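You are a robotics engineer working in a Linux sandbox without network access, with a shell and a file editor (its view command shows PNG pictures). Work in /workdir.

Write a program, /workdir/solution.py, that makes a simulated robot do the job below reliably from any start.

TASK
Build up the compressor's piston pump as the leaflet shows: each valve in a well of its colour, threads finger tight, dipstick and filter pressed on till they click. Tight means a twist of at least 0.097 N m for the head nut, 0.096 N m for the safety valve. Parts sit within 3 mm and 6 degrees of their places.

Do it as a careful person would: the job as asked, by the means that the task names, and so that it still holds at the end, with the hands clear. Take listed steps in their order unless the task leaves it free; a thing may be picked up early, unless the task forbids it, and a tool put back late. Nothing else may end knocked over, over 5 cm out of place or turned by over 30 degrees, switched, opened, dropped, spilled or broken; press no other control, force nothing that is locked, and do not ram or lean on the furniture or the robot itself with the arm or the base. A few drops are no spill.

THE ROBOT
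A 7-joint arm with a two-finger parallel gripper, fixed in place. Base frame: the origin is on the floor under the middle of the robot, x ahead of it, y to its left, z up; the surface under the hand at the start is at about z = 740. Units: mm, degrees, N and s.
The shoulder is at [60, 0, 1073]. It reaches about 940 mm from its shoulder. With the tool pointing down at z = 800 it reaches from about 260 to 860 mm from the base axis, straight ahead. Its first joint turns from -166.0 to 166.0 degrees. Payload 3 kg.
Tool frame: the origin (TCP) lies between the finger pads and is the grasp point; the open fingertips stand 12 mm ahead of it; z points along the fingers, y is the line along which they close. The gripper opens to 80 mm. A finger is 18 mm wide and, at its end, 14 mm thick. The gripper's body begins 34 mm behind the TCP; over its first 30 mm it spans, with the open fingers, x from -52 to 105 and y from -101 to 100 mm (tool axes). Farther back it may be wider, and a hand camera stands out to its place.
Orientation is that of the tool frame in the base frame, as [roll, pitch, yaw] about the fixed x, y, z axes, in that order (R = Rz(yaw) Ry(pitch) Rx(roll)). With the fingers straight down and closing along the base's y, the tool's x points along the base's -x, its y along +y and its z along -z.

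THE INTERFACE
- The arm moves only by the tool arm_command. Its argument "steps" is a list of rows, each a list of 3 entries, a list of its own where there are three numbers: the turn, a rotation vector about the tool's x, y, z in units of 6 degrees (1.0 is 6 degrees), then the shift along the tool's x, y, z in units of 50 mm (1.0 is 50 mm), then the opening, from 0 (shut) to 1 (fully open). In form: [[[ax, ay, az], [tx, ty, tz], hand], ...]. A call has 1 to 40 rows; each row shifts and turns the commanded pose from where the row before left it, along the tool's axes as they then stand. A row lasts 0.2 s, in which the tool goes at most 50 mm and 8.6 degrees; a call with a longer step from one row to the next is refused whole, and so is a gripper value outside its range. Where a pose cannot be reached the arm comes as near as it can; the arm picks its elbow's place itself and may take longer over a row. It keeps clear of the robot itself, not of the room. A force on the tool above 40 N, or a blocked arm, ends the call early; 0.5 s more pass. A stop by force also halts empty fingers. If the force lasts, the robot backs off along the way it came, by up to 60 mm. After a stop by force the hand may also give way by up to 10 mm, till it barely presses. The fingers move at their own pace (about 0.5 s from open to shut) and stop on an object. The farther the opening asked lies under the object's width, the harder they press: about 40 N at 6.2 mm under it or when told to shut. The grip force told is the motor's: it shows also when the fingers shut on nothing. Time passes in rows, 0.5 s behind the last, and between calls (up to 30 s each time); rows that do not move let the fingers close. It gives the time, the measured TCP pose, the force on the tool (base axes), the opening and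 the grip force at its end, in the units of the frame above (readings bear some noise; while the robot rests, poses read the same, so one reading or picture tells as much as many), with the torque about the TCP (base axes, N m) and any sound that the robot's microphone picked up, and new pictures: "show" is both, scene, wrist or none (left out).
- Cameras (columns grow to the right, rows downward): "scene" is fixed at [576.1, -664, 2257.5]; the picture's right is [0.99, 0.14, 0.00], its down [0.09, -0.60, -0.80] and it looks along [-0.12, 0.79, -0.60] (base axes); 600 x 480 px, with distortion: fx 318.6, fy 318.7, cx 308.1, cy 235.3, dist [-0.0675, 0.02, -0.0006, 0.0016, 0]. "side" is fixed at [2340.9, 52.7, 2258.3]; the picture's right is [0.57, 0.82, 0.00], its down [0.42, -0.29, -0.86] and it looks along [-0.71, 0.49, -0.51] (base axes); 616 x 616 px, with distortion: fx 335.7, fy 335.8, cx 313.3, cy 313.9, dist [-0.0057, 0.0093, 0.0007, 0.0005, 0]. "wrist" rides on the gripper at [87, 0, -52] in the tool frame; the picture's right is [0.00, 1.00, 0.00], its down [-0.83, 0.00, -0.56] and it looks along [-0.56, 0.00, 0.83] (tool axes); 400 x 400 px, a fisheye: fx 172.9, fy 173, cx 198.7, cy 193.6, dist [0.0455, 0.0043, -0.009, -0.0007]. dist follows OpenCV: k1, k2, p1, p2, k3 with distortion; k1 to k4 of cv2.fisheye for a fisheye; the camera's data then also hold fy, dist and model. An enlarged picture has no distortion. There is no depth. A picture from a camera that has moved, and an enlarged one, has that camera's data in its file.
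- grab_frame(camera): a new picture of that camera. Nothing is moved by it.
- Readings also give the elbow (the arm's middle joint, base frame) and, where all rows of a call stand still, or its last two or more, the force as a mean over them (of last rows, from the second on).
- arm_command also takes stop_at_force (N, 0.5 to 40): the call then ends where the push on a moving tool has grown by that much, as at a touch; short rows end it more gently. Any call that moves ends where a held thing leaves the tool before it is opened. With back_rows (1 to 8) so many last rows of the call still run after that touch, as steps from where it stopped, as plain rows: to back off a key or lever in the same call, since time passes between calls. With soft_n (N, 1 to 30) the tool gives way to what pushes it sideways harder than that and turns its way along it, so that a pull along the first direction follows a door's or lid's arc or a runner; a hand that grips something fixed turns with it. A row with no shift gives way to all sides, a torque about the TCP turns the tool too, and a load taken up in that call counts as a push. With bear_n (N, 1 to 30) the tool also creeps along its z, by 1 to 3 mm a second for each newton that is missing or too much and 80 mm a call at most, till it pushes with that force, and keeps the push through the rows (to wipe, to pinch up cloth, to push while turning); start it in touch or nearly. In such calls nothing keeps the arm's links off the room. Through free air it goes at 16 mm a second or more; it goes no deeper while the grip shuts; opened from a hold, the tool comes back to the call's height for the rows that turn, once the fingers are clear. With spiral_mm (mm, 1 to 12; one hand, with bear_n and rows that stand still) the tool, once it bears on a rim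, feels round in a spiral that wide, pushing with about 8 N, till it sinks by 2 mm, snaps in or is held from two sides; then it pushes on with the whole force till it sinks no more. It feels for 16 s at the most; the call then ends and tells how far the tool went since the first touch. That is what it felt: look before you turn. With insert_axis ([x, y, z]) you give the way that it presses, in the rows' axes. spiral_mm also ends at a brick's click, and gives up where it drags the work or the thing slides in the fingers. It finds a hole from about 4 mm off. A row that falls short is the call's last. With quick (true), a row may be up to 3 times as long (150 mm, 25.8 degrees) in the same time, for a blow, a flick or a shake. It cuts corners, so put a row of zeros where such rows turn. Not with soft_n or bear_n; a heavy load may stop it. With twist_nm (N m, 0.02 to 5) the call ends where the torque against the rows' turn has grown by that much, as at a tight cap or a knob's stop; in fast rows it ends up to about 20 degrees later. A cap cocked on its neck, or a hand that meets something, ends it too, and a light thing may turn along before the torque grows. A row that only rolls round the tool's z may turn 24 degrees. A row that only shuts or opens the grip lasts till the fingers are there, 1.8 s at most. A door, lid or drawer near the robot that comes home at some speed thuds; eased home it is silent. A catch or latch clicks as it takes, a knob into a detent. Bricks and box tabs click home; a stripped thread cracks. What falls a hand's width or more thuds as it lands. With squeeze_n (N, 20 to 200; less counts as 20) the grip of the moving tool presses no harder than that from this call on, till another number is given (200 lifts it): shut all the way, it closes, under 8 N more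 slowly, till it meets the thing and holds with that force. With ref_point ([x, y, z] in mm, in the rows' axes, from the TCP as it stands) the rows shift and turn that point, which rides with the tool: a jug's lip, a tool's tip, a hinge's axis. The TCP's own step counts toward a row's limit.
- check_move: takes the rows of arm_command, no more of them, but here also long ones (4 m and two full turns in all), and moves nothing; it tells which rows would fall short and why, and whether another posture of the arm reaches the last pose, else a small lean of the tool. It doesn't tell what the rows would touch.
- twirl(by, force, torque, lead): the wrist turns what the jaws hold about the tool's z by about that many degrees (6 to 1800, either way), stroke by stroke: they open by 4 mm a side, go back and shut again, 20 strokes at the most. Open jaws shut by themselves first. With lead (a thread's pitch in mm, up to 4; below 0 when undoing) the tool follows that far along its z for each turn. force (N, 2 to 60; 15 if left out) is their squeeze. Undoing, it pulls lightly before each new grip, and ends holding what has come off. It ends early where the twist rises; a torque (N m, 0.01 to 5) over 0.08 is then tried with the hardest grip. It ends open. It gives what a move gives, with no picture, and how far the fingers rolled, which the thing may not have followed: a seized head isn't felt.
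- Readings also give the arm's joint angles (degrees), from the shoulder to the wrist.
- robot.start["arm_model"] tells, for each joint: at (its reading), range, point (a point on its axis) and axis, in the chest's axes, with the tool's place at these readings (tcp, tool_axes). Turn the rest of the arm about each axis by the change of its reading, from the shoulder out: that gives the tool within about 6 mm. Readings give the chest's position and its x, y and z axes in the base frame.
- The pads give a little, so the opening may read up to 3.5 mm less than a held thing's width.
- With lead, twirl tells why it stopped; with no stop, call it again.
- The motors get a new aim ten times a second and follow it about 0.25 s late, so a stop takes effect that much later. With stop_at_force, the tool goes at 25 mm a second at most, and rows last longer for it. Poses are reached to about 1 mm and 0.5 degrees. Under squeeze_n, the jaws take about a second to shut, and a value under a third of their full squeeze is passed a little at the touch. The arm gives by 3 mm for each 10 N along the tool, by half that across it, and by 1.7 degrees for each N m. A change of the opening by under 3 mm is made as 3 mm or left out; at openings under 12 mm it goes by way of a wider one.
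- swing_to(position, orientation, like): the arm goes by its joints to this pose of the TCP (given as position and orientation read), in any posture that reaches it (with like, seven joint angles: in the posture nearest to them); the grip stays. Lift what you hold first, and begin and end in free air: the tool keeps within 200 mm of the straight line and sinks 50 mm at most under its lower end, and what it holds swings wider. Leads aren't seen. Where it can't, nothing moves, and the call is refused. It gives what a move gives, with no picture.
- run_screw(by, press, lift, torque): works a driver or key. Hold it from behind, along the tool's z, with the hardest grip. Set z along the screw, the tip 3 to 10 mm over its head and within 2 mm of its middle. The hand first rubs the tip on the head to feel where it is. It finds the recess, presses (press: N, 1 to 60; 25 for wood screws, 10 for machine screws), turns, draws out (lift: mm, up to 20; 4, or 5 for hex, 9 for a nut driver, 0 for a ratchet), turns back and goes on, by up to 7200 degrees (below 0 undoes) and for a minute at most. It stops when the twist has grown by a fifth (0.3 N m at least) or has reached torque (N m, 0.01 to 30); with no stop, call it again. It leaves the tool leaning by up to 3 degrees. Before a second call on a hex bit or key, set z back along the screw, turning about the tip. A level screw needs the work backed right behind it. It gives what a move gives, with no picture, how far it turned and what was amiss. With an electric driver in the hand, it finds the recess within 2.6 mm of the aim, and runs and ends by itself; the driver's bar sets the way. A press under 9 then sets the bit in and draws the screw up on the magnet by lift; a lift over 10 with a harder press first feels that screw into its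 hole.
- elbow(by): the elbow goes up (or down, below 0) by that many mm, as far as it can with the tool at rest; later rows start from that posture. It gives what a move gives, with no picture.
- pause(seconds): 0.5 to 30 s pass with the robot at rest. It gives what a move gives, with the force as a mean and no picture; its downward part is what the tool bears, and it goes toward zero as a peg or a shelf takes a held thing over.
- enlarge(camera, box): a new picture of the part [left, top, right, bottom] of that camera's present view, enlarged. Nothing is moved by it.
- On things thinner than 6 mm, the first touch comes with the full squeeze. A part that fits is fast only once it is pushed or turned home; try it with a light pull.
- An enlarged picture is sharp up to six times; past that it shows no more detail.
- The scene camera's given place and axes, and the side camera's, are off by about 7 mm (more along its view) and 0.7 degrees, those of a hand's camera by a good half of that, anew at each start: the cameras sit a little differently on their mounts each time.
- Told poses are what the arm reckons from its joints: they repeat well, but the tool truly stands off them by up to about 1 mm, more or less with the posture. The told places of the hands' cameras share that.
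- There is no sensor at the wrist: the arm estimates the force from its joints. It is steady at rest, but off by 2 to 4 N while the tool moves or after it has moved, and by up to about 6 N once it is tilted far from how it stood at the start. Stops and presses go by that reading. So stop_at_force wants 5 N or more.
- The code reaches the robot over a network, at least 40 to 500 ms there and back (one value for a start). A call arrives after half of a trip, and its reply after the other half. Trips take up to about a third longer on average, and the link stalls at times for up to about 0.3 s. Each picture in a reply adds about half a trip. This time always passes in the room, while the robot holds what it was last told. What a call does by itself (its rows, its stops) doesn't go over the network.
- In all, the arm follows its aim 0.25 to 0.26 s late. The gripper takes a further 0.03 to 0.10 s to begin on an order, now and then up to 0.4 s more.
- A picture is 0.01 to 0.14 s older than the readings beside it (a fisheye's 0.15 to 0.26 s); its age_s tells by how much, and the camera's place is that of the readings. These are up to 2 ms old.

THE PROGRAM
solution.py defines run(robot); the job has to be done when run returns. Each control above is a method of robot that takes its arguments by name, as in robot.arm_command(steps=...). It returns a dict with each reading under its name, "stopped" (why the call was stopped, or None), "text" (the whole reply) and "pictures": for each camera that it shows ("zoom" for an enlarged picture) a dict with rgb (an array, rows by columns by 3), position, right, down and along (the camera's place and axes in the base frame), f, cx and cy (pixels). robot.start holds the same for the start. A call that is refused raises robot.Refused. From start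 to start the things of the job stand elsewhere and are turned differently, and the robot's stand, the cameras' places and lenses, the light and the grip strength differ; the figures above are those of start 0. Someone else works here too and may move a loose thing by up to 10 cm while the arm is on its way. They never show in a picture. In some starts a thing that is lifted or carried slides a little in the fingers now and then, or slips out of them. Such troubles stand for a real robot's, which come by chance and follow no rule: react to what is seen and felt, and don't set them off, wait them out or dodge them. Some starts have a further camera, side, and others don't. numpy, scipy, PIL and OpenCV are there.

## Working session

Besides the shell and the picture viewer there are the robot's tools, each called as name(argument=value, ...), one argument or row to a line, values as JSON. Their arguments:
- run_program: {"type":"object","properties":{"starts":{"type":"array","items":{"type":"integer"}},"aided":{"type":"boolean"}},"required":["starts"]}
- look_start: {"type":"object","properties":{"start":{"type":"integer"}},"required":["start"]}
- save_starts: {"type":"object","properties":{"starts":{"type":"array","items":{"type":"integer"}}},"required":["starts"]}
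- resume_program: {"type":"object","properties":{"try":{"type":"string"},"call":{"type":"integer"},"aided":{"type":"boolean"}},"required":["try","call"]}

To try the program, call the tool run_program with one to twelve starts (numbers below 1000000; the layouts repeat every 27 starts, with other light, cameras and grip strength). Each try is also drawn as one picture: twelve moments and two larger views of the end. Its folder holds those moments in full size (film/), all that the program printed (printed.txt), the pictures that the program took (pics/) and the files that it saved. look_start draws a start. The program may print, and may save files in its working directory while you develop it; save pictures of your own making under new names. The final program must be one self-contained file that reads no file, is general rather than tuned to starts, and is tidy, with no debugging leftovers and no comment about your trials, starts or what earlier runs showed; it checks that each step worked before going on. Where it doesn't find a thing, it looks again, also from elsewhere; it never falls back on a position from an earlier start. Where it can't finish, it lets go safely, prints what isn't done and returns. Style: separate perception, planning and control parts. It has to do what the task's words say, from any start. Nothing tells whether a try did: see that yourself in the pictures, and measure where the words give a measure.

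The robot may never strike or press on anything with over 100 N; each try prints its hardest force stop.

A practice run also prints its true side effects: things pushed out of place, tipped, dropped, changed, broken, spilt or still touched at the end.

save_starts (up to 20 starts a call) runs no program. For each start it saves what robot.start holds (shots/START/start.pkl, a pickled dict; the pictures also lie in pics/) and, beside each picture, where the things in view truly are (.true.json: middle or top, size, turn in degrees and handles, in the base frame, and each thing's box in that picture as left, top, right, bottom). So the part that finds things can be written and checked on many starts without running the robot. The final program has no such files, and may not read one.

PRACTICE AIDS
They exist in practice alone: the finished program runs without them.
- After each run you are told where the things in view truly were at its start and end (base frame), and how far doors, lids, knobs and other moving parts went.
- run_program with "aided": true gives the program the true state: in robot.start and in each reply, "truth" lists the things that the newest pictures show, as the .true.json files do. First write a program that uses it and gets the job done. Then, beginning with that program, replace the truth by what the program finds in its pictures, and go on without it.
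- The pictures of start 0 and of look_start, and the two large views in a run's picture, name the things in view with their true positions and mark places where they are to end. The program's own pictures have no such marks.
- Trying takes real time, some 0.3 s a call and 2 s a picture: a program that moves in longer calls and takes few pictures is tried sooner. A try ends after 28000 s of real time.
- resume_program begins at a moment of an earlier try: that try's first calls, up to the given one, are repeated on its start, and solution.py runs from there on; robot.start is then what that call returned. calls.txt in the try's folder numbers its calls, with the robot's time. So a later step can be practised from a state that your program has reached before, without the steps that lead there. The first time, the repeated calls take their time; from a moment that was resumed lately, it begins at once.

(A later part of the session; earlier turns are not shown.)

run_program(
  starts=[3,29,30,42,66,70,72,86,94,97,108,116],
  aided=true,
)

```text
start 3: the program ran to its end; ended at 271 s after 161 calls; force stops 0; side effects: none; picture: runs/037_start3/film.png
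truly, at the start (base frame, mm): copper gasket middle [150.0, 497.0, 755.0], turned -50.0 degrees; valve plate middle [290.0, 664.0, 745.0], turned 41.0 degrees; delivery valve middle [418.0, 129.0, 747.0], turned -24.0 degrees; delivery valve middle [565.0, 45.0, 747.0], turned -49.0 degrees; intake valve middle [802.0, 343.0, 747.0], turned 156.0 degrees; intake valve middle [664.0, 225.0, 747.0], turned -130.0 degrees; head gasket middle [223.0, 559.0, 755.0], turned -50.0 degrees; cylinder head middle [489.0, 228.0, 767.0], turned -88.0 degrees; pleated element middle [598.0, 434.0, 751.0], turned -77.0 degrees; head nut middle [268.0, 760.0, 745.0], turned 19.0 degrees; head nut middle [319.0, 215.0, 745.0], turned 137.0 degrees; head nut middle [258.0, 417.0, 745.0], turned -153.0 degrees; head nut middle [241.0, 308.0, 745.0], turned -89.0 degrees; pump dipstick middle [-3.0, 592.0, 750.0], turned -116.0 degrees; safety valve middle [105.0, 675.0, 793.0], turned -45.0 degrees; filter base middle [635.0, 11.0, 749.0], turned -158.0 degrees
truly, at the end (base frame, mm): copper gasket middle [150.0, 497.0, 755.0], turned -50.0 degrees; valve plate middle [291.0, 664.0, 745.0], turned 41.0 degrees; delivery valve middle [418.0, 129.0, 747.0], turned -24.0 degrees; delivery valve middle [617.0, 73.0, 747.0], turned -48.0 degrees; intake valve middle [802.0, 343.0, 747.0], turned 156.0 degrees; intake valve middle [664.0, 225.0, 747.0], turned -130.0 degrees; head gasket middle [223.0, 559.0, 755.0], turned -50.0 degrees; cylinder head middle [489.0, 228.0, 767.0], turned -88.0 degrees; pleated element middle [598.0, 434.0, 751.0], turned -77.0 degrees; head nut middle [268.0, 760.0, 745.0], turned 19.0 degrees; head nut middle [258.0, 417.0, 745.0], turned -154.0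 degrees; pump dipstick middle [-3.0, 592.0, 750.0], turned -116.0 degrees; safety valve middle [105.0, 675.0, 793.0], turned -46.0 degrees; filter base middle [635.0, 11.0, 749.0], turned -158.0 degrees; filter cover middle [636.0, 148.0, 754.0], turned -86.0 degrees; gasket rest middle [186.0, 528.0, 747.0], turned -50.0 degrees
cpu 28 s, 161 calls

start 29: the program ran to its end; ended at 669 s after 390 calls; force stops 1, the hardest at 40 N; side effects: none; picture: runs/037_start29/film.png
truly, at the start (base frame, mm): copper gasket middle [222.0, 575.0, 755.0], turned -38.0 degrees; valve plate middle [371.0, 737.0, 745.0], turned -170.0 degrees; delivery valve middle [624.0, 570.0, 747.0], turned -125.0 degrees; delivery valve middle [483.0, 334.0, 747.0], turned 142.0 degrees; intake valve middle [664.0, 323.0, 747.0], turned -16.0 degrees; intake valve middle [763.0, 191.0, 747.0], turned -151.0 degrees; head gasket middle [282.0, 650.0, 755.0], turned -38.0 degrees; cylinder head middle [793.0, 337.0, 767.0], turned 30.0 degrees; pleated element middle [679.0, 162.0, 751.0], turned 74.0 degrees; head nut middle [357.0, 497.0, 745.0], turned 113.0 degrees; head nut middle [562.0, 155.0, 745.0], turned -84.0 degrees; head nut middle [208.0, 469.0, 745.0], turned 46.0 degrees; head nut middle [435.0, 303.0, 745.0], turned 20.0 degrees; pump dipstick middle [403.0, 412.0, 750.0], turned -58.0 degrees; safety valve middle [149.0, 754.0, 793.0], turned -52.0 degrees; filter base middle [706.0, 425.0, 749.0], turned 143.0 degrees
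truly, at the end (base frame, mm): copper gasket middle [586.0, 265.0, 741.0], turned 142.0 degrees; valve plate middle [811.0, 120.0, 745.0], turned -127.0 degrees; delivery valve middle [624.0, 570.0, 747.0], turned -125.0 degrees; delivery valve middle [483.0, 335.0, 747.0], turned 144.0 degrees; intake valve middle [664.0, 323.0, 747.0], turned -17.0 degrees; intake valve middle [762.0, 191.0, 747.0], turned -151.0 degrees; head gasket middle [281.0, 651.0, 755.0], turned -38.0 degrees; cylinder head middle [792.0, 337.0, 767.0], turned 30.0 degrees; pleated element middle [679.0, 162.0, 751.0], turned 73.0 degrees; head nut middle [357.0, 496.0, 745.0], turned 115.0 degrees; head nut middle [208.0, 469.0, 745.0], turned 46.0 degrees; head nut middle [434.0, 303.0, 745.0], turned 18.0 degrees; pump dipstick middle [403.0, 413.0, 750.0], turned -58.0 degrees; safety valve middle [149.0, 754.0, 793.0], turned -51.0 degrees; filter base middle [705.0, 424.0, 749.0], turned 143.0 degrees; filter cover middle [501.0, 216.0, 754.0], turned 163.0 degrees
cpu 42 s, 390 calls

start 30: the program ran to its end; ended at 322 s after 173 calls; force stops 0; side effects: none; picture: runs/037_start30/film.png
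truly, at the start (base frame, mm): copper gasket middle [150.0, 497.0, 755.0], turned -50.0 degrees; valve plate middle [290.0, 664.0, 745.0], turned 41.0 degrees; delivery valve middle [418.0, 129.0, 747.0], turned -24.0 degrees; delivery valve middle [565.0, 45.0, 747.0], turned -49.0 degrees; intake valve middle [802.0, 343.0, 747.0], turned 156.0 degrees; intake valve middle [664.0, 225.0, 747.0], turned -130.0 degrees; head gasket middle [223.0, 559.0, 755.0], turned -50.0 degrees; cylinder head middle [489.0, 228.0, 767.0], turned -88.0 degrees; pleated element middle [598.0, 434.0, 751.0], turned -77.0 degrees; head nut middle [319.0, 215.0, 745.0], turned 137.0 degrees; head nut middle [241.0, 308.0, 745.0], turned -89.0 degrees; pump dipstick middle [-3.0, 592.0, 750.0], turned -116.0 degrees; safety valve middle [105.0, 675.0, 793.0], turned -45.0 degrees; filter base middle [635.0, 11.0, 749.0], turned -158.0 degrees; filter cover middle [636.0, 148.0, 754.0], turned -86.0 degrees; gasket rest middle [186.0, 528.0, 747.0], turned -50.0 degrees
truly, at the end (base frame, mm): copper gasket middle [149.0, 496.0, 755.0], turned -50.0 degrees; valve plate middle [290.0, 664.0, 745.0], turned 41.0 degrees; delivery valve middle [419.0, 130.0, 747.0], turned -24.0 degrees; delivery valve middle [565.0, 46.0, 747.0], turned -49.0 degrees; intake valve middle [802.0, 343.0, 747.0], turned 156.0 degrees; intake valve middle [664.0, 225.0, 747.0], turned -130.0 degrees; head gasket middle [223.0, 559.0, 755.0], turned -50.0 degrees; cylinder head middle [489.0, 228.0, 767.0], turned -88.0 degrees; pleated element middle [598.0, 434.0, 751.0], turned -77.0 degrees; head nut middle [268.0, 760.0, 745.0], turned 19.0 degrees; head nut middle [319.0, 215.0, 745.0], turned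 136.0 degrees; head nut middle [241.0, 308.0, 745.0], turned -89.0 degrees; pump dipstick middle [-3.0, 592.0, 750.0], turned -116.0 degrees; safety valve middle [105.0, 675.0, 793.0], turned -45.0 degrees; filter base middle [635.0, 11.0, 749.0], turned -158.0 degrees; filter cover middle [636.0, 148.0, 754.0], turned -86.0 degrees
cpu 30 s, 173 calls

start 42: the program ran to its end; ended at 682 s after 408 calls; force stops 0; side effects: none; picture: runs/037_start42/film.png
truly, at the start (base frame, mm): copper gasket middle [186.0, 415.0, 755.0], turned -22.0 degrees; valve plate middle [492.0, 524.0, 745.0], turned -71.0 degrees; delivery valve middle [382.0, 195.0, 747.0], turned -9.0 degrees; delivery valve middle [474.0, 172.0, 747.0], turned -174.0 degrees; intake valve middle [713.0, 78.0, 747.0], turned -82.0 degrees; intake valve middle [561.0, 133.0, 747.0], turned 78.0 degrees; head gasket middle [222.0, 504.0, 755.0], turned -22.0 degrees; cylinder head middle [772.0, 245.0, 767.0], turned -151.0 degrees; pleated element middle [317.0, 292.0, 751.0], turned 52.0 degrees; head nut middle [464.0, 108.0, 745.0], turned -39.0 degrees; head nut middle [577.0, -3.0, 745.0], turned 114.0 degrees; head nut middle [337.0, 410.0, 745.0], turned 1.0 degrees; pump dipstick middle [131.0, 630.0, 750.0], turned 147.0 degrees; safety valve middle [358.0, 571.0, 793.0], turned -9.0 degrees; filter base middle [621.0, 222.0, 749.0], turned 52.0 degrees; filter cover middle [631.0, 116.0, 754.0], turned 140.0 degrees
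truly, at the end (base frame, mm): copper gasket middle [766.0, -9.0, 741.0], turned 22.0 degrees; valve plate middle [243.0, 733.0, 745.0], turned -39.0 degrees; delivery valve middle [381.0, 194.0, 747.0], turned -8.0 degrees; delivery valve middle [475.0, 172.0, 747.0], turned -177.0 degrees; intake valve middle [713.0, 78.0, 747.0], turned -82.0 degrees; intake valve middle [561.0, 134.0, 747.0], turned 76.0 degrees; head gasket middle [222.0, 504.0, 755.0], turned -22.0 degrees; cylinder head middle [773.0, 245.0, 767.0], turned -151.0 degrees; pleated element middle [317.0, 291.0, 751.0], turned 51.0 degrees; head nut middle [464.0, 108.0, 745.0], turned -41.0 degrees; head nut middle [577.0, -3.0, 745.0], turned 113.0 degrees; head nut middle [336.0, 409.0, 745.0], turned 0.0 degrees; pump dipstick middle [131.0, 630.0, 750.0], turned 147.0 degrees; filter base middle [621.0, 221.0, 749.0], turned 53.0 degrees; filter cover middle [630.0, 117.0, 754.0], turned 139.0 degrees; gasket rest middle [204.0, 460.0, 747.0], turned -22.0 degrees
cpu 48 s, 408 calls

start 66: the program ran to its end; ended at 570 s after 346 calls; force stops 0; side effects: none; picture: runs/037_start66/film.png
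truly, at the start (base frame, mm): copper gasket middle [74.0, 530.0, 755.0], turned -32.0 degrees; valve plate middle [202.0, 686.0, 745.0], turned -37.0 degrees; delivery valve middle [229.0, 396.0, 747.0], turned 92.0 degrees; delivery valve middle [283.0, 463.0, 747.0], turned 178.0 degrees; intake valve middle [320.0, 280.0, 747.0], turned 43.0 degrees; intake valve middle [298.0, 342.0, 747.0], turned 17.0 degrees; head gasket middle [125.0, 611.0, 755.0], turned -32.0 degrees; cylinder head middle [637.0, 366.0, 767.0], turned 79.0 degrees; pleated element middle [517.0, 382.0, 751.0], turned -53.0 degrees; head nut middle [305.0, 745.0, 745.0], turned -151.0 degrees; head nut middle [417.0, 282.0, 745.0], turned -114.0 degrees; head nut middle [473.0, 250.0, 745.0], turned -9.0 degrees; head nut middle [534.0, 219.0, 745.0], turned -38.0 degrees; pump dipstick middle [181.0, 459.0, 750.0], turned -122.0 degrees; safety valve middle [61.0, 719.0, 793.0], turned -51.0 degrees; filter base middle [534.0, 473.0, 749.0], turned 3.0 degrees
truly, at the end (base frame, mm): copper gasket middle [484.0, 237.0, 741.0], turned -97.0 degrees; valve plate middle [714.0, 250.0, 745.0], turned -121.0 degrees; delivery valve middle [229.0, 396.0, 747.0], turned 93.0 degrees; delivery valve middle [283.0, 463.0, 747.0], turned 178.0 degrees; intake valve middle [320.0, 280.0, 747.0], turned 44.0 degrees; intake valve middle [298.0, 342.0, 747.0], turned 18.0 degrees; head gasket middle [124.0, 611.0, 755.0], turned -32.0 degrees; cylinder head middle [637.0, 366.0, 767.0], turned 79.0 degrees; pleated element middle [517.0, 382.0, 751.0], turned -52.0 degrees; head nut middle [305.0, 745.0, 745.0], turned -151.0 degrees; head nut middle [416.0, 282.0, 745.0], turned -114.0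 degrees; head nut middle [476.0, 260.0, 745.0], turned -11.0 degrees; head nut middle [535.0, 220.0, 745.0], turned -38.0 degrees; pump dipstick middle [181.0, 459.0, 750.0], turned -123.0 degrees; safety valve middle [61.0, 719.0, 793.0], turned -52.0 degrees; filter base middle [534.0, 472.0, 749.0], turned 0.0 degrees
cpu 42 s, 346 calls

start 70: the program ran to its end; ended at 369 s after 241 calls; force stops 0; side effects: none; picture: runs/037_start70/film.png
truly, at the start (base frame, mm): copper gasket middle [344.0, 407.0, 755.0], turned -44.0 degrees; valve plate middle [509.0, 544.0, 745.0], turned -51.0 degrees; delivery valve middle [631.0, 1.0, 747.0], turned 147.0 degrees; delivery valve middle [529.0, 233.0, 747.0], turned 44.0 degrees; intake valve middle [866.0, 33.0, 747.0], turned -70.0 degrees; intake valve middle [716.0, 84.0, 747.0], turned -30.0 degrees; head gasket middle [411.0, 476.0, 755.0], turned -44.0 degrees; cylinder head middle [853.0, 206.0, 767.0], turned -48.0 degrees; pleated element middle [743.0, 341.0, 751.0], turned -31.0 degrees; head nut middle [182.0, 500.0, 745.0], turned -108.0 degrees; head nut middle [772.0, 302.0, 745.0], turned 33.0 degrees; head nut middle [612.0, 157.0, 745.0], turned 32.0 degrees; head nut middle [511.0, 102.0, 745.0], turned 61.0 degrees; pump dipstick middle [166.0, 576.0, 750.0], turned 130.0 degrees; safety valve middle [322.0, 613.0, 793.0], turned -70.0 degrees; filter base middle [640.0, 106.0, 749.0], turned -142.0 degrees
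truly, at the end (base frame, mm): copper gasket middle [344.0, 408.0, 755.0], turned -44.0 degrees; valve plate middle [509.0, 543.0, 745.0], turned -51.0 degrees; delivery valve middle [631.0, 1.0, 747.0], turned 145.0 degrees; delivery valve middle [529.0, 233.0, 747.0], turned 43.0 degrees; intake valve middle [866.0, 33.0, 747.0], turned -70.0 degrees; intake valve middle [716.0, 84.0, 747.0], turned -31.0 degrees; head gasket middle [410.0, 477.0, 755.0], turned -44.0 degrees; cylinder head middle [853.0, 206.0, 767.0], turned -48.0 degrees; pleated element middle [743.0, 342.0, 751.0], turned -31.0 degrees; head nut middle [183.0, 499.0, 745.0], turned -106.0 degrees; head nut middle [772.0, 302.0, 745.0], turned 33.0 degrees; head nut middle [612.0, 155.0, 745.0], turned 32.0 degrees; head nut middle [511.0, 102.0, 745.0], turned 61.0 degrees; pump dipstick middle [166.0, 576.0, 750.0], turned 131.0 degrees; safety valve middle [323.0, 612.0, 793.0], turned -70.0 degrees; filter base middle [661.0, 157.0, 749.0], turned -143.0 degrees
cpu 38 s, 241 calls

start 72: the program ran to its end; ended at 655 s after 376 calls; force stops 0; side effects: none; picture: runs/037_start72/film.png
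truly, at the start (base frame, mm): copper gasket middle [161.0, 472.0, 755.0], turned -23.0 degrees; valve plate middle [303.0, 675.0, 745.0], turned -106.0 degrees; delivery valve middle [305.0, 321.0, 747.0], turned -81.0 degrees; delivery valve middle [649.0, 140.0, 747.0], turned -170.0 degrees; intake valve middle [496.0, 290.0, 747.0], turned -127.0 degrees; intake valve middle [490.0, 159.0, 747.0], turned -107.0 degrees; head gasket middle [198.0, 561.0, 755.0], turned -23.0 degrees; cylinder head middle [657.0, 264.0, 767.0], turned 159.0 degrees; pleated element middle [317.0, 381.0, 751.0], turned -55.0 degrees; head nut middle [454.0, 112.0, 745.0], turned -19.0 degrees; head nut middle [556.0, 428.0, 745.0], turned 114.0 degrees; head nut middle [237.0, 341.0, 745.0], turned 60.0 degrees; head nut middle [550.0, 477.0, 745.0], turned -173.0 degrees; pump dipstick middle [393.0, 568.0, 750.0], turned -112.0 degrees; safety valve middle [120.0, 714.0, 793.0], turned -60.0 degrees; filter base middle [552.0, 229.0, 749.0], turned -50.0 degrees
truly, at the end (base frame, mm): copper gasket middle [-36.0, 722.0, 741.0], turned 136.0 degrees; valve plate middle [599.0, 45.0, 745.0], turned 134.0 degrees; delivery valve middle [304.0, 322.0, 747.0], turned -80.0 degrees; delivery valve middle [649.0, 140.0, 747.0], turned -172.0 degrees; intake valve middle [496.0, 288.0, 747.0], turned -129.0 degrees; intake valve middle [490.0, 159.0, 747.0], turned -107.0 degrees; head gasket middle [198.0, 562.0, 755.0], turned -23.0 degrees; cylinder head middle [657.0, 265.0, 767.0], turned 159.0 degrees; pleated element middle [317.0, 381.0, 751.0], turned -55.0 degrees; head nut middle [454.0, 112.0, 745.0], turned -19.0 degrees; head nut middle [557.0, 428.0, 745.0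], turned 113.0 degrees; head nut middle [238.0, 339.0, 745.0], turned 60.0 degrees; head nut middle [550.0, 477.0, 745.0], turned -173.0 degrees; pump dipstick middle [393.0, 568.0, 750.0], turned -112.0 degrees; safety valve middle [121.0, 713.0, 793.0], turned -59.0 degrees; filter base middle [552.0, 228.0, 749.0], turned -50.0 degrees
cpu 44 s, 376 calls

start 86: the program ran to its end; ended at 593 s after 354 calls; force stops 0; side effects: none; picture: runs/037_start86/film.png
truly, at the start (base frame, mm): copper gasket middle [295.0, 338.0, 755.0], turned -43.0 degrees; valve plate middle [401.0, 687.0, 745.0], turned -25.0 degrees; delivery valve middle [423.0, 190.0, 747.0], turned 133.0 degrees; delivery valve middle [844.0, 247.0, 747.0], turned 179.0 degrees; intake valve middle [555.0, 67.0, 747.0], turned 155.0 degrees; intake valve middle [671.0, -119.0, 747.0], turned 62.0 degrees; head gasket middle [361.0, 408.0, 755.0], turned -43.0 degrees; cylinder head middle [774.0, 139.0, 767.0], turned 19.0 degrees; pleated element middle [711.0, -28.0, 751.0], turned 166.0 degrees; head nut middle [422.0, 253.0, 745.0], turned 10.0 degrees; head nut middle [368.0, 517.0, 745.0], turned -154.0 degrees; head nut middle [476.0, 211.0, 745.0], turned -69.0 degrees; pump dipstick middle [437.0, 555.0, 750.0], turned 104.0 degrees; safety valve middle [142.0, 461.0, 793.0], turned -74.0 degrees; filter base middle [678.0, 374.0, 749.0], turned -153.0 degrees; filter cover middle [791.0, -120.0, 754.0], turned -96.0 degrees
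truly, at the end (base frame, mm): copper gasket middle [248.0, 582.0, 741.0], turned 169.0 degrees; valve plate middle [401.0, 687.0, 745.0], turned -25.0 degrees; delivery valve middle [424.0, 190.0, 747.0], turned 134.0 degrees; delivery valve middle [844.0, 247.0, 747.0], turned 179.0 degrees; intake valve middle [555.0, 67.0, 747.0], turned 155.0 degrees; intake valve middle [672.0, -118.0, 747.0], turned 61.0 degrees; head gasket middle [361.0, 408.0, 755.0], turned -43.0 degrees; cylinder head middle [774.0, 139.0, 767.0], turned 19.0 degrees; pleated element middle [711.0, -28.0, 751.0], turned 166.0 degrees; head nut middle [422.0, 252.0, 745.0], turned 9.0 degrees; head nut middle [475.0, 210.0, 745.0], turned -70.0 degrees; head nut middle [587.0, 38.0, 745.0], turned 9.0 degrees; pump dipstick middle [437.0, 555.0, 750.0], turned 104.0 degrees; safety valve middle [142.0, 461.0, 793.0], turned -73.0 degrees; filter base middle [677.0, 374.0, 749.0], turned -152.0 degrees; filter cover middle [792.0, -120.0, 754.0], turned -95.0 degrees
cpu 45 s, 354 calls

start 94: the program ran to its end; ended at 555 s after 314 calls; force stops 0; side effects: none; picture: runs/037_start94/film.png
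truly, at the start (base frame, mm): copper gasket middle [171.0, 641.0, 755.0], turned -30.0 degrees; valve plate middle [392.0, 738.0, 745.0], turned -29.0 degrees; delivery valve middle [597.0, 451.0, 747.0], turned 110.0 degrees; delivery valve middle [630.0, 222.0, 747.0], turned -4.0 degrees; intake valve middle [330.0, 321.0, 747.0], turned -132.0 degrees; intake valve middle [613.0, 308.0, 747.0], turned -71.0 degrees; head gasket middle [219.0, 725.0, 755.0], turned -30.0 degrees; cylinder head middle [521.0, 374.0, 767.0], turned -139.0 degrees; pleated element middle [577.0, 623.0, 751.0], turned 130.0 degrees; head nut middle [513.0, 694.0, 745.0], turned 0.0 degrees; head nut middle [408.0, 446.0, 745.0], turned 75.0 degrees; head nut middle [268.0, 541.0, 745.0], turned -59.0 degrees; pump dipstick middle [333.0, 488.0, 750.0], turned -82.0 degrees; filter base middle [693.0, 431.0, 749.0], turned 88.0 degrees; filter cover middle [551.0, 273.0, 754.0], turned -144.0 degrees
truly, at the end (base frame, mm): copper gasket middle [715.0, 113.0, 741.0], turned 82.0 degrees; valve plate middle [392.0, 738.0, 745.0], turned -29.0 degrees; head gasket middle [219.0, 725.0, 755.0], turned -30.0 degrees; cylinder head middle [521.0, 374.0, 767.0], turned -139.0 degrees; pleated element middle [577.0, 623.0, 751.0], turned 130.0 degrees; head nut middle [150.0, 789.0, 745.0], turned 66.0 degrees; safety valve middle [2.0, 715.0, 793.0], turned -43.0 degrees; filter base middle [692.0, 430.0, 749.0], turned 89.0 degrees; filter cover middle [551.0, 274.0, 754.0], turned -145.0 degrees; drilled block middle [23.0, 737.0, 760.0], turned -43.0 degrees; gasket rest middle [195.0, 683.0, 747.0], turned -30.0 degrees
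cpu 39 s, 314 calls

start 97: the program ran to its end; ended at 397 s after 250 calls; force stops 0; side effects: none; picture: runs/037_start97/film.png
truly, at the start (base frame, mm): copper gasket middle [344.0, 407.0, 755.0], turned -44.0 degrees; valve plate middle [509.0, 543.0, 745.0], turned -51.0 degrees; delivery valve middle [631.0, 1.0, 747.0], turned 147.0 degrees; delivery valve middle [529.0, 233.0, 747.0], turned 44.0 degrees; intake valve middle [716.0, 84.0, 747.0], turned -30.0 degrees; head gasket middle [411.0, 476.0, 755.0], turned -44.0 degrees; cylinder head middle [853.0, 206.0, 767.0], turned -48.0 degrees; pleated element middle [743.0, 341.0, 751.0], turned -31.0 degrees; head nut middle [182.0, 500.0, 745.0], turned -108.0 degrees; pump dipstick middle [166.0, 576.0, 750.0], turned 130.0 degrees; safety valve middle [323.0, 613.0, 793.0], turned -70.0 degrees; filter base middle [640.0, 106.0, 749.0], turned -142.0 degrees; filter cover middle [838.0, 96.0, 754.0], turned -173.0 degrees
truly, at the end (base frame, mm): copper gasket middle [344.0, 407.0, 755.0], turned -44.0 degrees; valve plate middle [510.0, 544.0, 745.0], turned -51.0 degrees; delivery valve middle [529.0, 232.0, 747.0], turned 44.0 degrees; intake valve middle [715.0, 84.0, 747.0], turned -30.0 degrees; head gasket middle [411.0, 476.0, 755.0], turned -44.0 degrees; cylinder head middle [853.0, 206.0, 767.0], turned -48.0 degrees; pleated element middle [707.0, 430.0, 751.0], turned -32.0 degrees; head nut middle [183.0, 499.0, 745.0], turned -107.0 degrees; pump dipstick middle [166.0, 577.0, 750.0], turned 131.0 degrees; safety valve middle [323.0, 612.0, 793.0], turned -70.0 degrees; filter base middle [640.0, 105.0, 749.0], turned -143.0 degrees; filter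 cover middle [839.0, 97.0, 754.0], turned -174.0 degrees; drilled block middle [351.0, 623.0, 760.0], turned -70.0 degrees; gasket rest middle [377.0, 441.0, 747.0], turned -44.0 degrees
cpu 37 s, 250 calls

start 108: the program ran to its end; ended at 654 s after 379 calls; force stops 1, the hardest at 40 N; side effects: none; picture: runs/037_start108/film.png
truly, at the start (base frame, mm): copper gasket middle [88.0, 481.0, 755.0], turned -46.0 degrees; valve plate middle [317.0, 739.0, 745.0], turned -150.0 degrees; delivery valve middle [257.0, 482.0, 747.0], turned -173.0 degrees; delivery valve middle [758.0, 172.0, 747.0], turned 129.0 degrees; intake valve middle [566.0, 274.0, 747.0], turned -20.0 degrees; intake valve middle [302.0, 253.0, 747.0], turned 45.0 degrees; head gasket middle [157.0, 548.0, 755.0], turned -46.0 degrees; cylinder head middle [615.0, 148.0, 767.0], turned -135.0 degrees; pleated element middle [487.0, 229.0, 751.0], turned 71.0 degrees; pump dipstick middle [-29.0, 677.0, 750.0], turned 128.0 degrees; safety valve middle [117.0, 704.0, 793.0], turned -28.0 degrees; filter base middle [726.0, 67.0, 749.0], turned 106.0 degrees; filter cover middle [752.0, 304.0, 754.0], turned -50.0 degrees; gasket rest middle [122.0, 515.0, 747.0], turned -46.0 degrees
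truly, at the end (base frame, mm): copper gasket middle [328.0, 609.0, 741.0], turned 52.0 degrees; valve plate middle [626.0, 367.0, 745.0], turned 101.0 degrees; delivery valve middle [258.0, 481.0, 747.0], turned -173.0 degrees; delivery valve middle [758.0, 172.0, 747.0], turned 128.0 degrees; intake valve middle [566.0, 274.0, 747.0], turned -21.0 degrees; intake valve middle [302.0, 253.0, 747.0], turned 43.0 degrees; head gasket middle [157.0, 548.0, 755.0], turned -46.0 degrees; cylinder head middle [616.0, 148.0, 767.0], turned -135.0 degrees; pleated element middle [487.0, 229.0, 751.0], turned 70.0 degrees; pump dipstick middle [-26.0, 677.0, 750.0], turned 23.0 degrees; safety valve middle [117.0, 703.0, 793.0], turned -29.0 degrees; filter base middle [725.0, 67.0, 749.0], turned 105.0 degrees; filter cover middle [752.0, 304.0, 754.0], turned -49.0 degrees; gasket rest middle [122.0, 515.0, 747.0], turned -46.0 degrees; drilled block middle [131.0, 730.0, 760.0], turned -28.0 degrees
cpu 48 s, 379 calls

start 116: the program ran to its end; ended at 627 s after 375 calls; force stops 1, the hardest at 40 N; side effects: none; picture: runs/037_start116/film.png
truly, at the start (base frame, mm): copper gasket middle [-6.0, 560.0, 755.0], turned -45.0 degrees; valve plate middle [160.0, 735.0, 745.0], turned -102.0 degrees; delivery valve middle [141.0, 499.0, 747.0], turned -22.0 degrees; delivery valve middle [446.0, 203.0, 747.0], turned 5.0 degrees; intake valve middle [471.0, 310.0, 747.0], turned 37.0 degrees; intake valve middle [499.0, 164.0, 747.0], turned 108.0 degrees; head gasket middle [62.0, 628.0, 755.0], turned -45.0 degrees; cylinder head middle [603.0, 388.0, 767.0], turned -37.0 degrees; pleated element middle [168.0, 374.0, 751.0],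 turned 103.0 degrees; head nut middle [308.0, 631.0, 745.0], turned -125.0 degrees; pump dipstick middle [170.0, 590.0, 750.0], turned -174.0 degrees; safety valve middle [-8.0, 716.0, 793.0], turned -44.0 degrees; filter base middle [455.0, 419.0, 749.0], turned 15.0 degrees; filter cover middle [394.0, 251.0, 754.0], turned 155.0 degrees
truly, at the end (base frame, mm): copper gasket middle [665.0, 93.0, 741.0], turned -72.0 degrees; valve plate middle [655.0, 250.0, 745.0], turned 4.0 degrees; delivery valve middle [141.0, 499.0, 747.0], turned -20.0 degrees; delivery valve middle [446.0, 202.0, 747.0], turned 6.0 degrees; intake valve middle [471.0, 310.0, 747.0], turned 36.0 degrees; intake valve middle [498.0, 165.0, 747.0], turned 111.0 degrees; head gasket middle [62.0, 628.0, 755.0], turned -45.0 degrees; cylinder head middle [603.0, 388.0, 767.0], turned -37.0 degrees; pleated element middle [166.0, 373.0, 751.0], turned 103.0 degrees; head nut middle [286.0, 302.0, 745.0], turned 64.0 degrees; head nut middle [364.0, 318.0, 745.0], turned -26.0 degrees; head nut middle [308.0, 200.0, 745.0], turned -55.0 degrees; head nut middle [308.0, 631.0, 745.0], turned -125.0 degrees; pump dipstick middle [170.0, 590.0, 750.0], turned -174.0 degrees; safety valve middle [-8.0, 715.0, 793.0], turned -43.0 degrees; filter base middle [455.0, 419.0, 749.0], turned 14.0 degrees
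cpu 43 s, 375 calls
```

```bash
cd /workdir; ls; ls src dev; wc -l src/*.py; ls runs | tail -30
```

```text
dev
pics
runs
shots
solution.py
src
src_old1
src_old2
start0
view
dev:
base0.py
build.sh
cal2.pkl
col.py
d2.py
d3.py
det.py
e1.py
e2.py
e3.py
e4.py
e5.py
fit0.py
lf.py
lg.py
lib.py
m1.npy
m1.py
m2.py
m3.py
m4.py
mkscenes.py
mkstate.py
mont.py
mos.py
mv.py
plan.py
plan2.py
rich.py
s1.py
s2.py
s3.py
sc.py
scenes.pkl
sheet.py
slips.py
state.py
sub.py
t1.py
t2.py
t3.py
t4.py
t5.py
table.py
tools.py
tr.py
upto.py
v.py
va.py
vf.py
w.py
w2.py
w3.py
w4.py
w5.py
why.py
wrapper.py
x0.py
x1.py
x10.py
x11.py
x12.py
x13.py
x2.py
x3.py
x4.py
x5.py
x6.py
x7.py
x8.py
x9.py
xbase.py
xr.py

src:
a_geometry.py
b_shapes.py
c_models.py
c_q_kinds.py
d_perception.py
d_spot.py
d_z_scene.py
e_planning.py
f_control.py
g_scout.py
h_hand.py
i_job.py
   96 src/a_geometry.py
  137 src/b_shapes.py
  100 src/c_models.py
  121 src/c_q_kinds.py
  211 src/d_perception.py
   64 src/d_spot.py
   85 src/d_z_scene.py
  385 src/e_planning.py
  165 src/f_control.py
  107 src/g_scout.py
  160 src/h_hand.py
  125 src/i_job.py
 1756 total
030_start0
030_start11
030_start15
031_start0
031_start11
031_start13
032_start0
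032_start1
032_start12
032_start13
032_start14
032_start21
032_start22
032_start23
032_start24
032_start25
032_start26
032_start3
037_start108
037_start116
037_start29
037_start3
037_start30
037_start42
037_start66
037_start70
037_start72
037_start86
037_start94
037_start97
```

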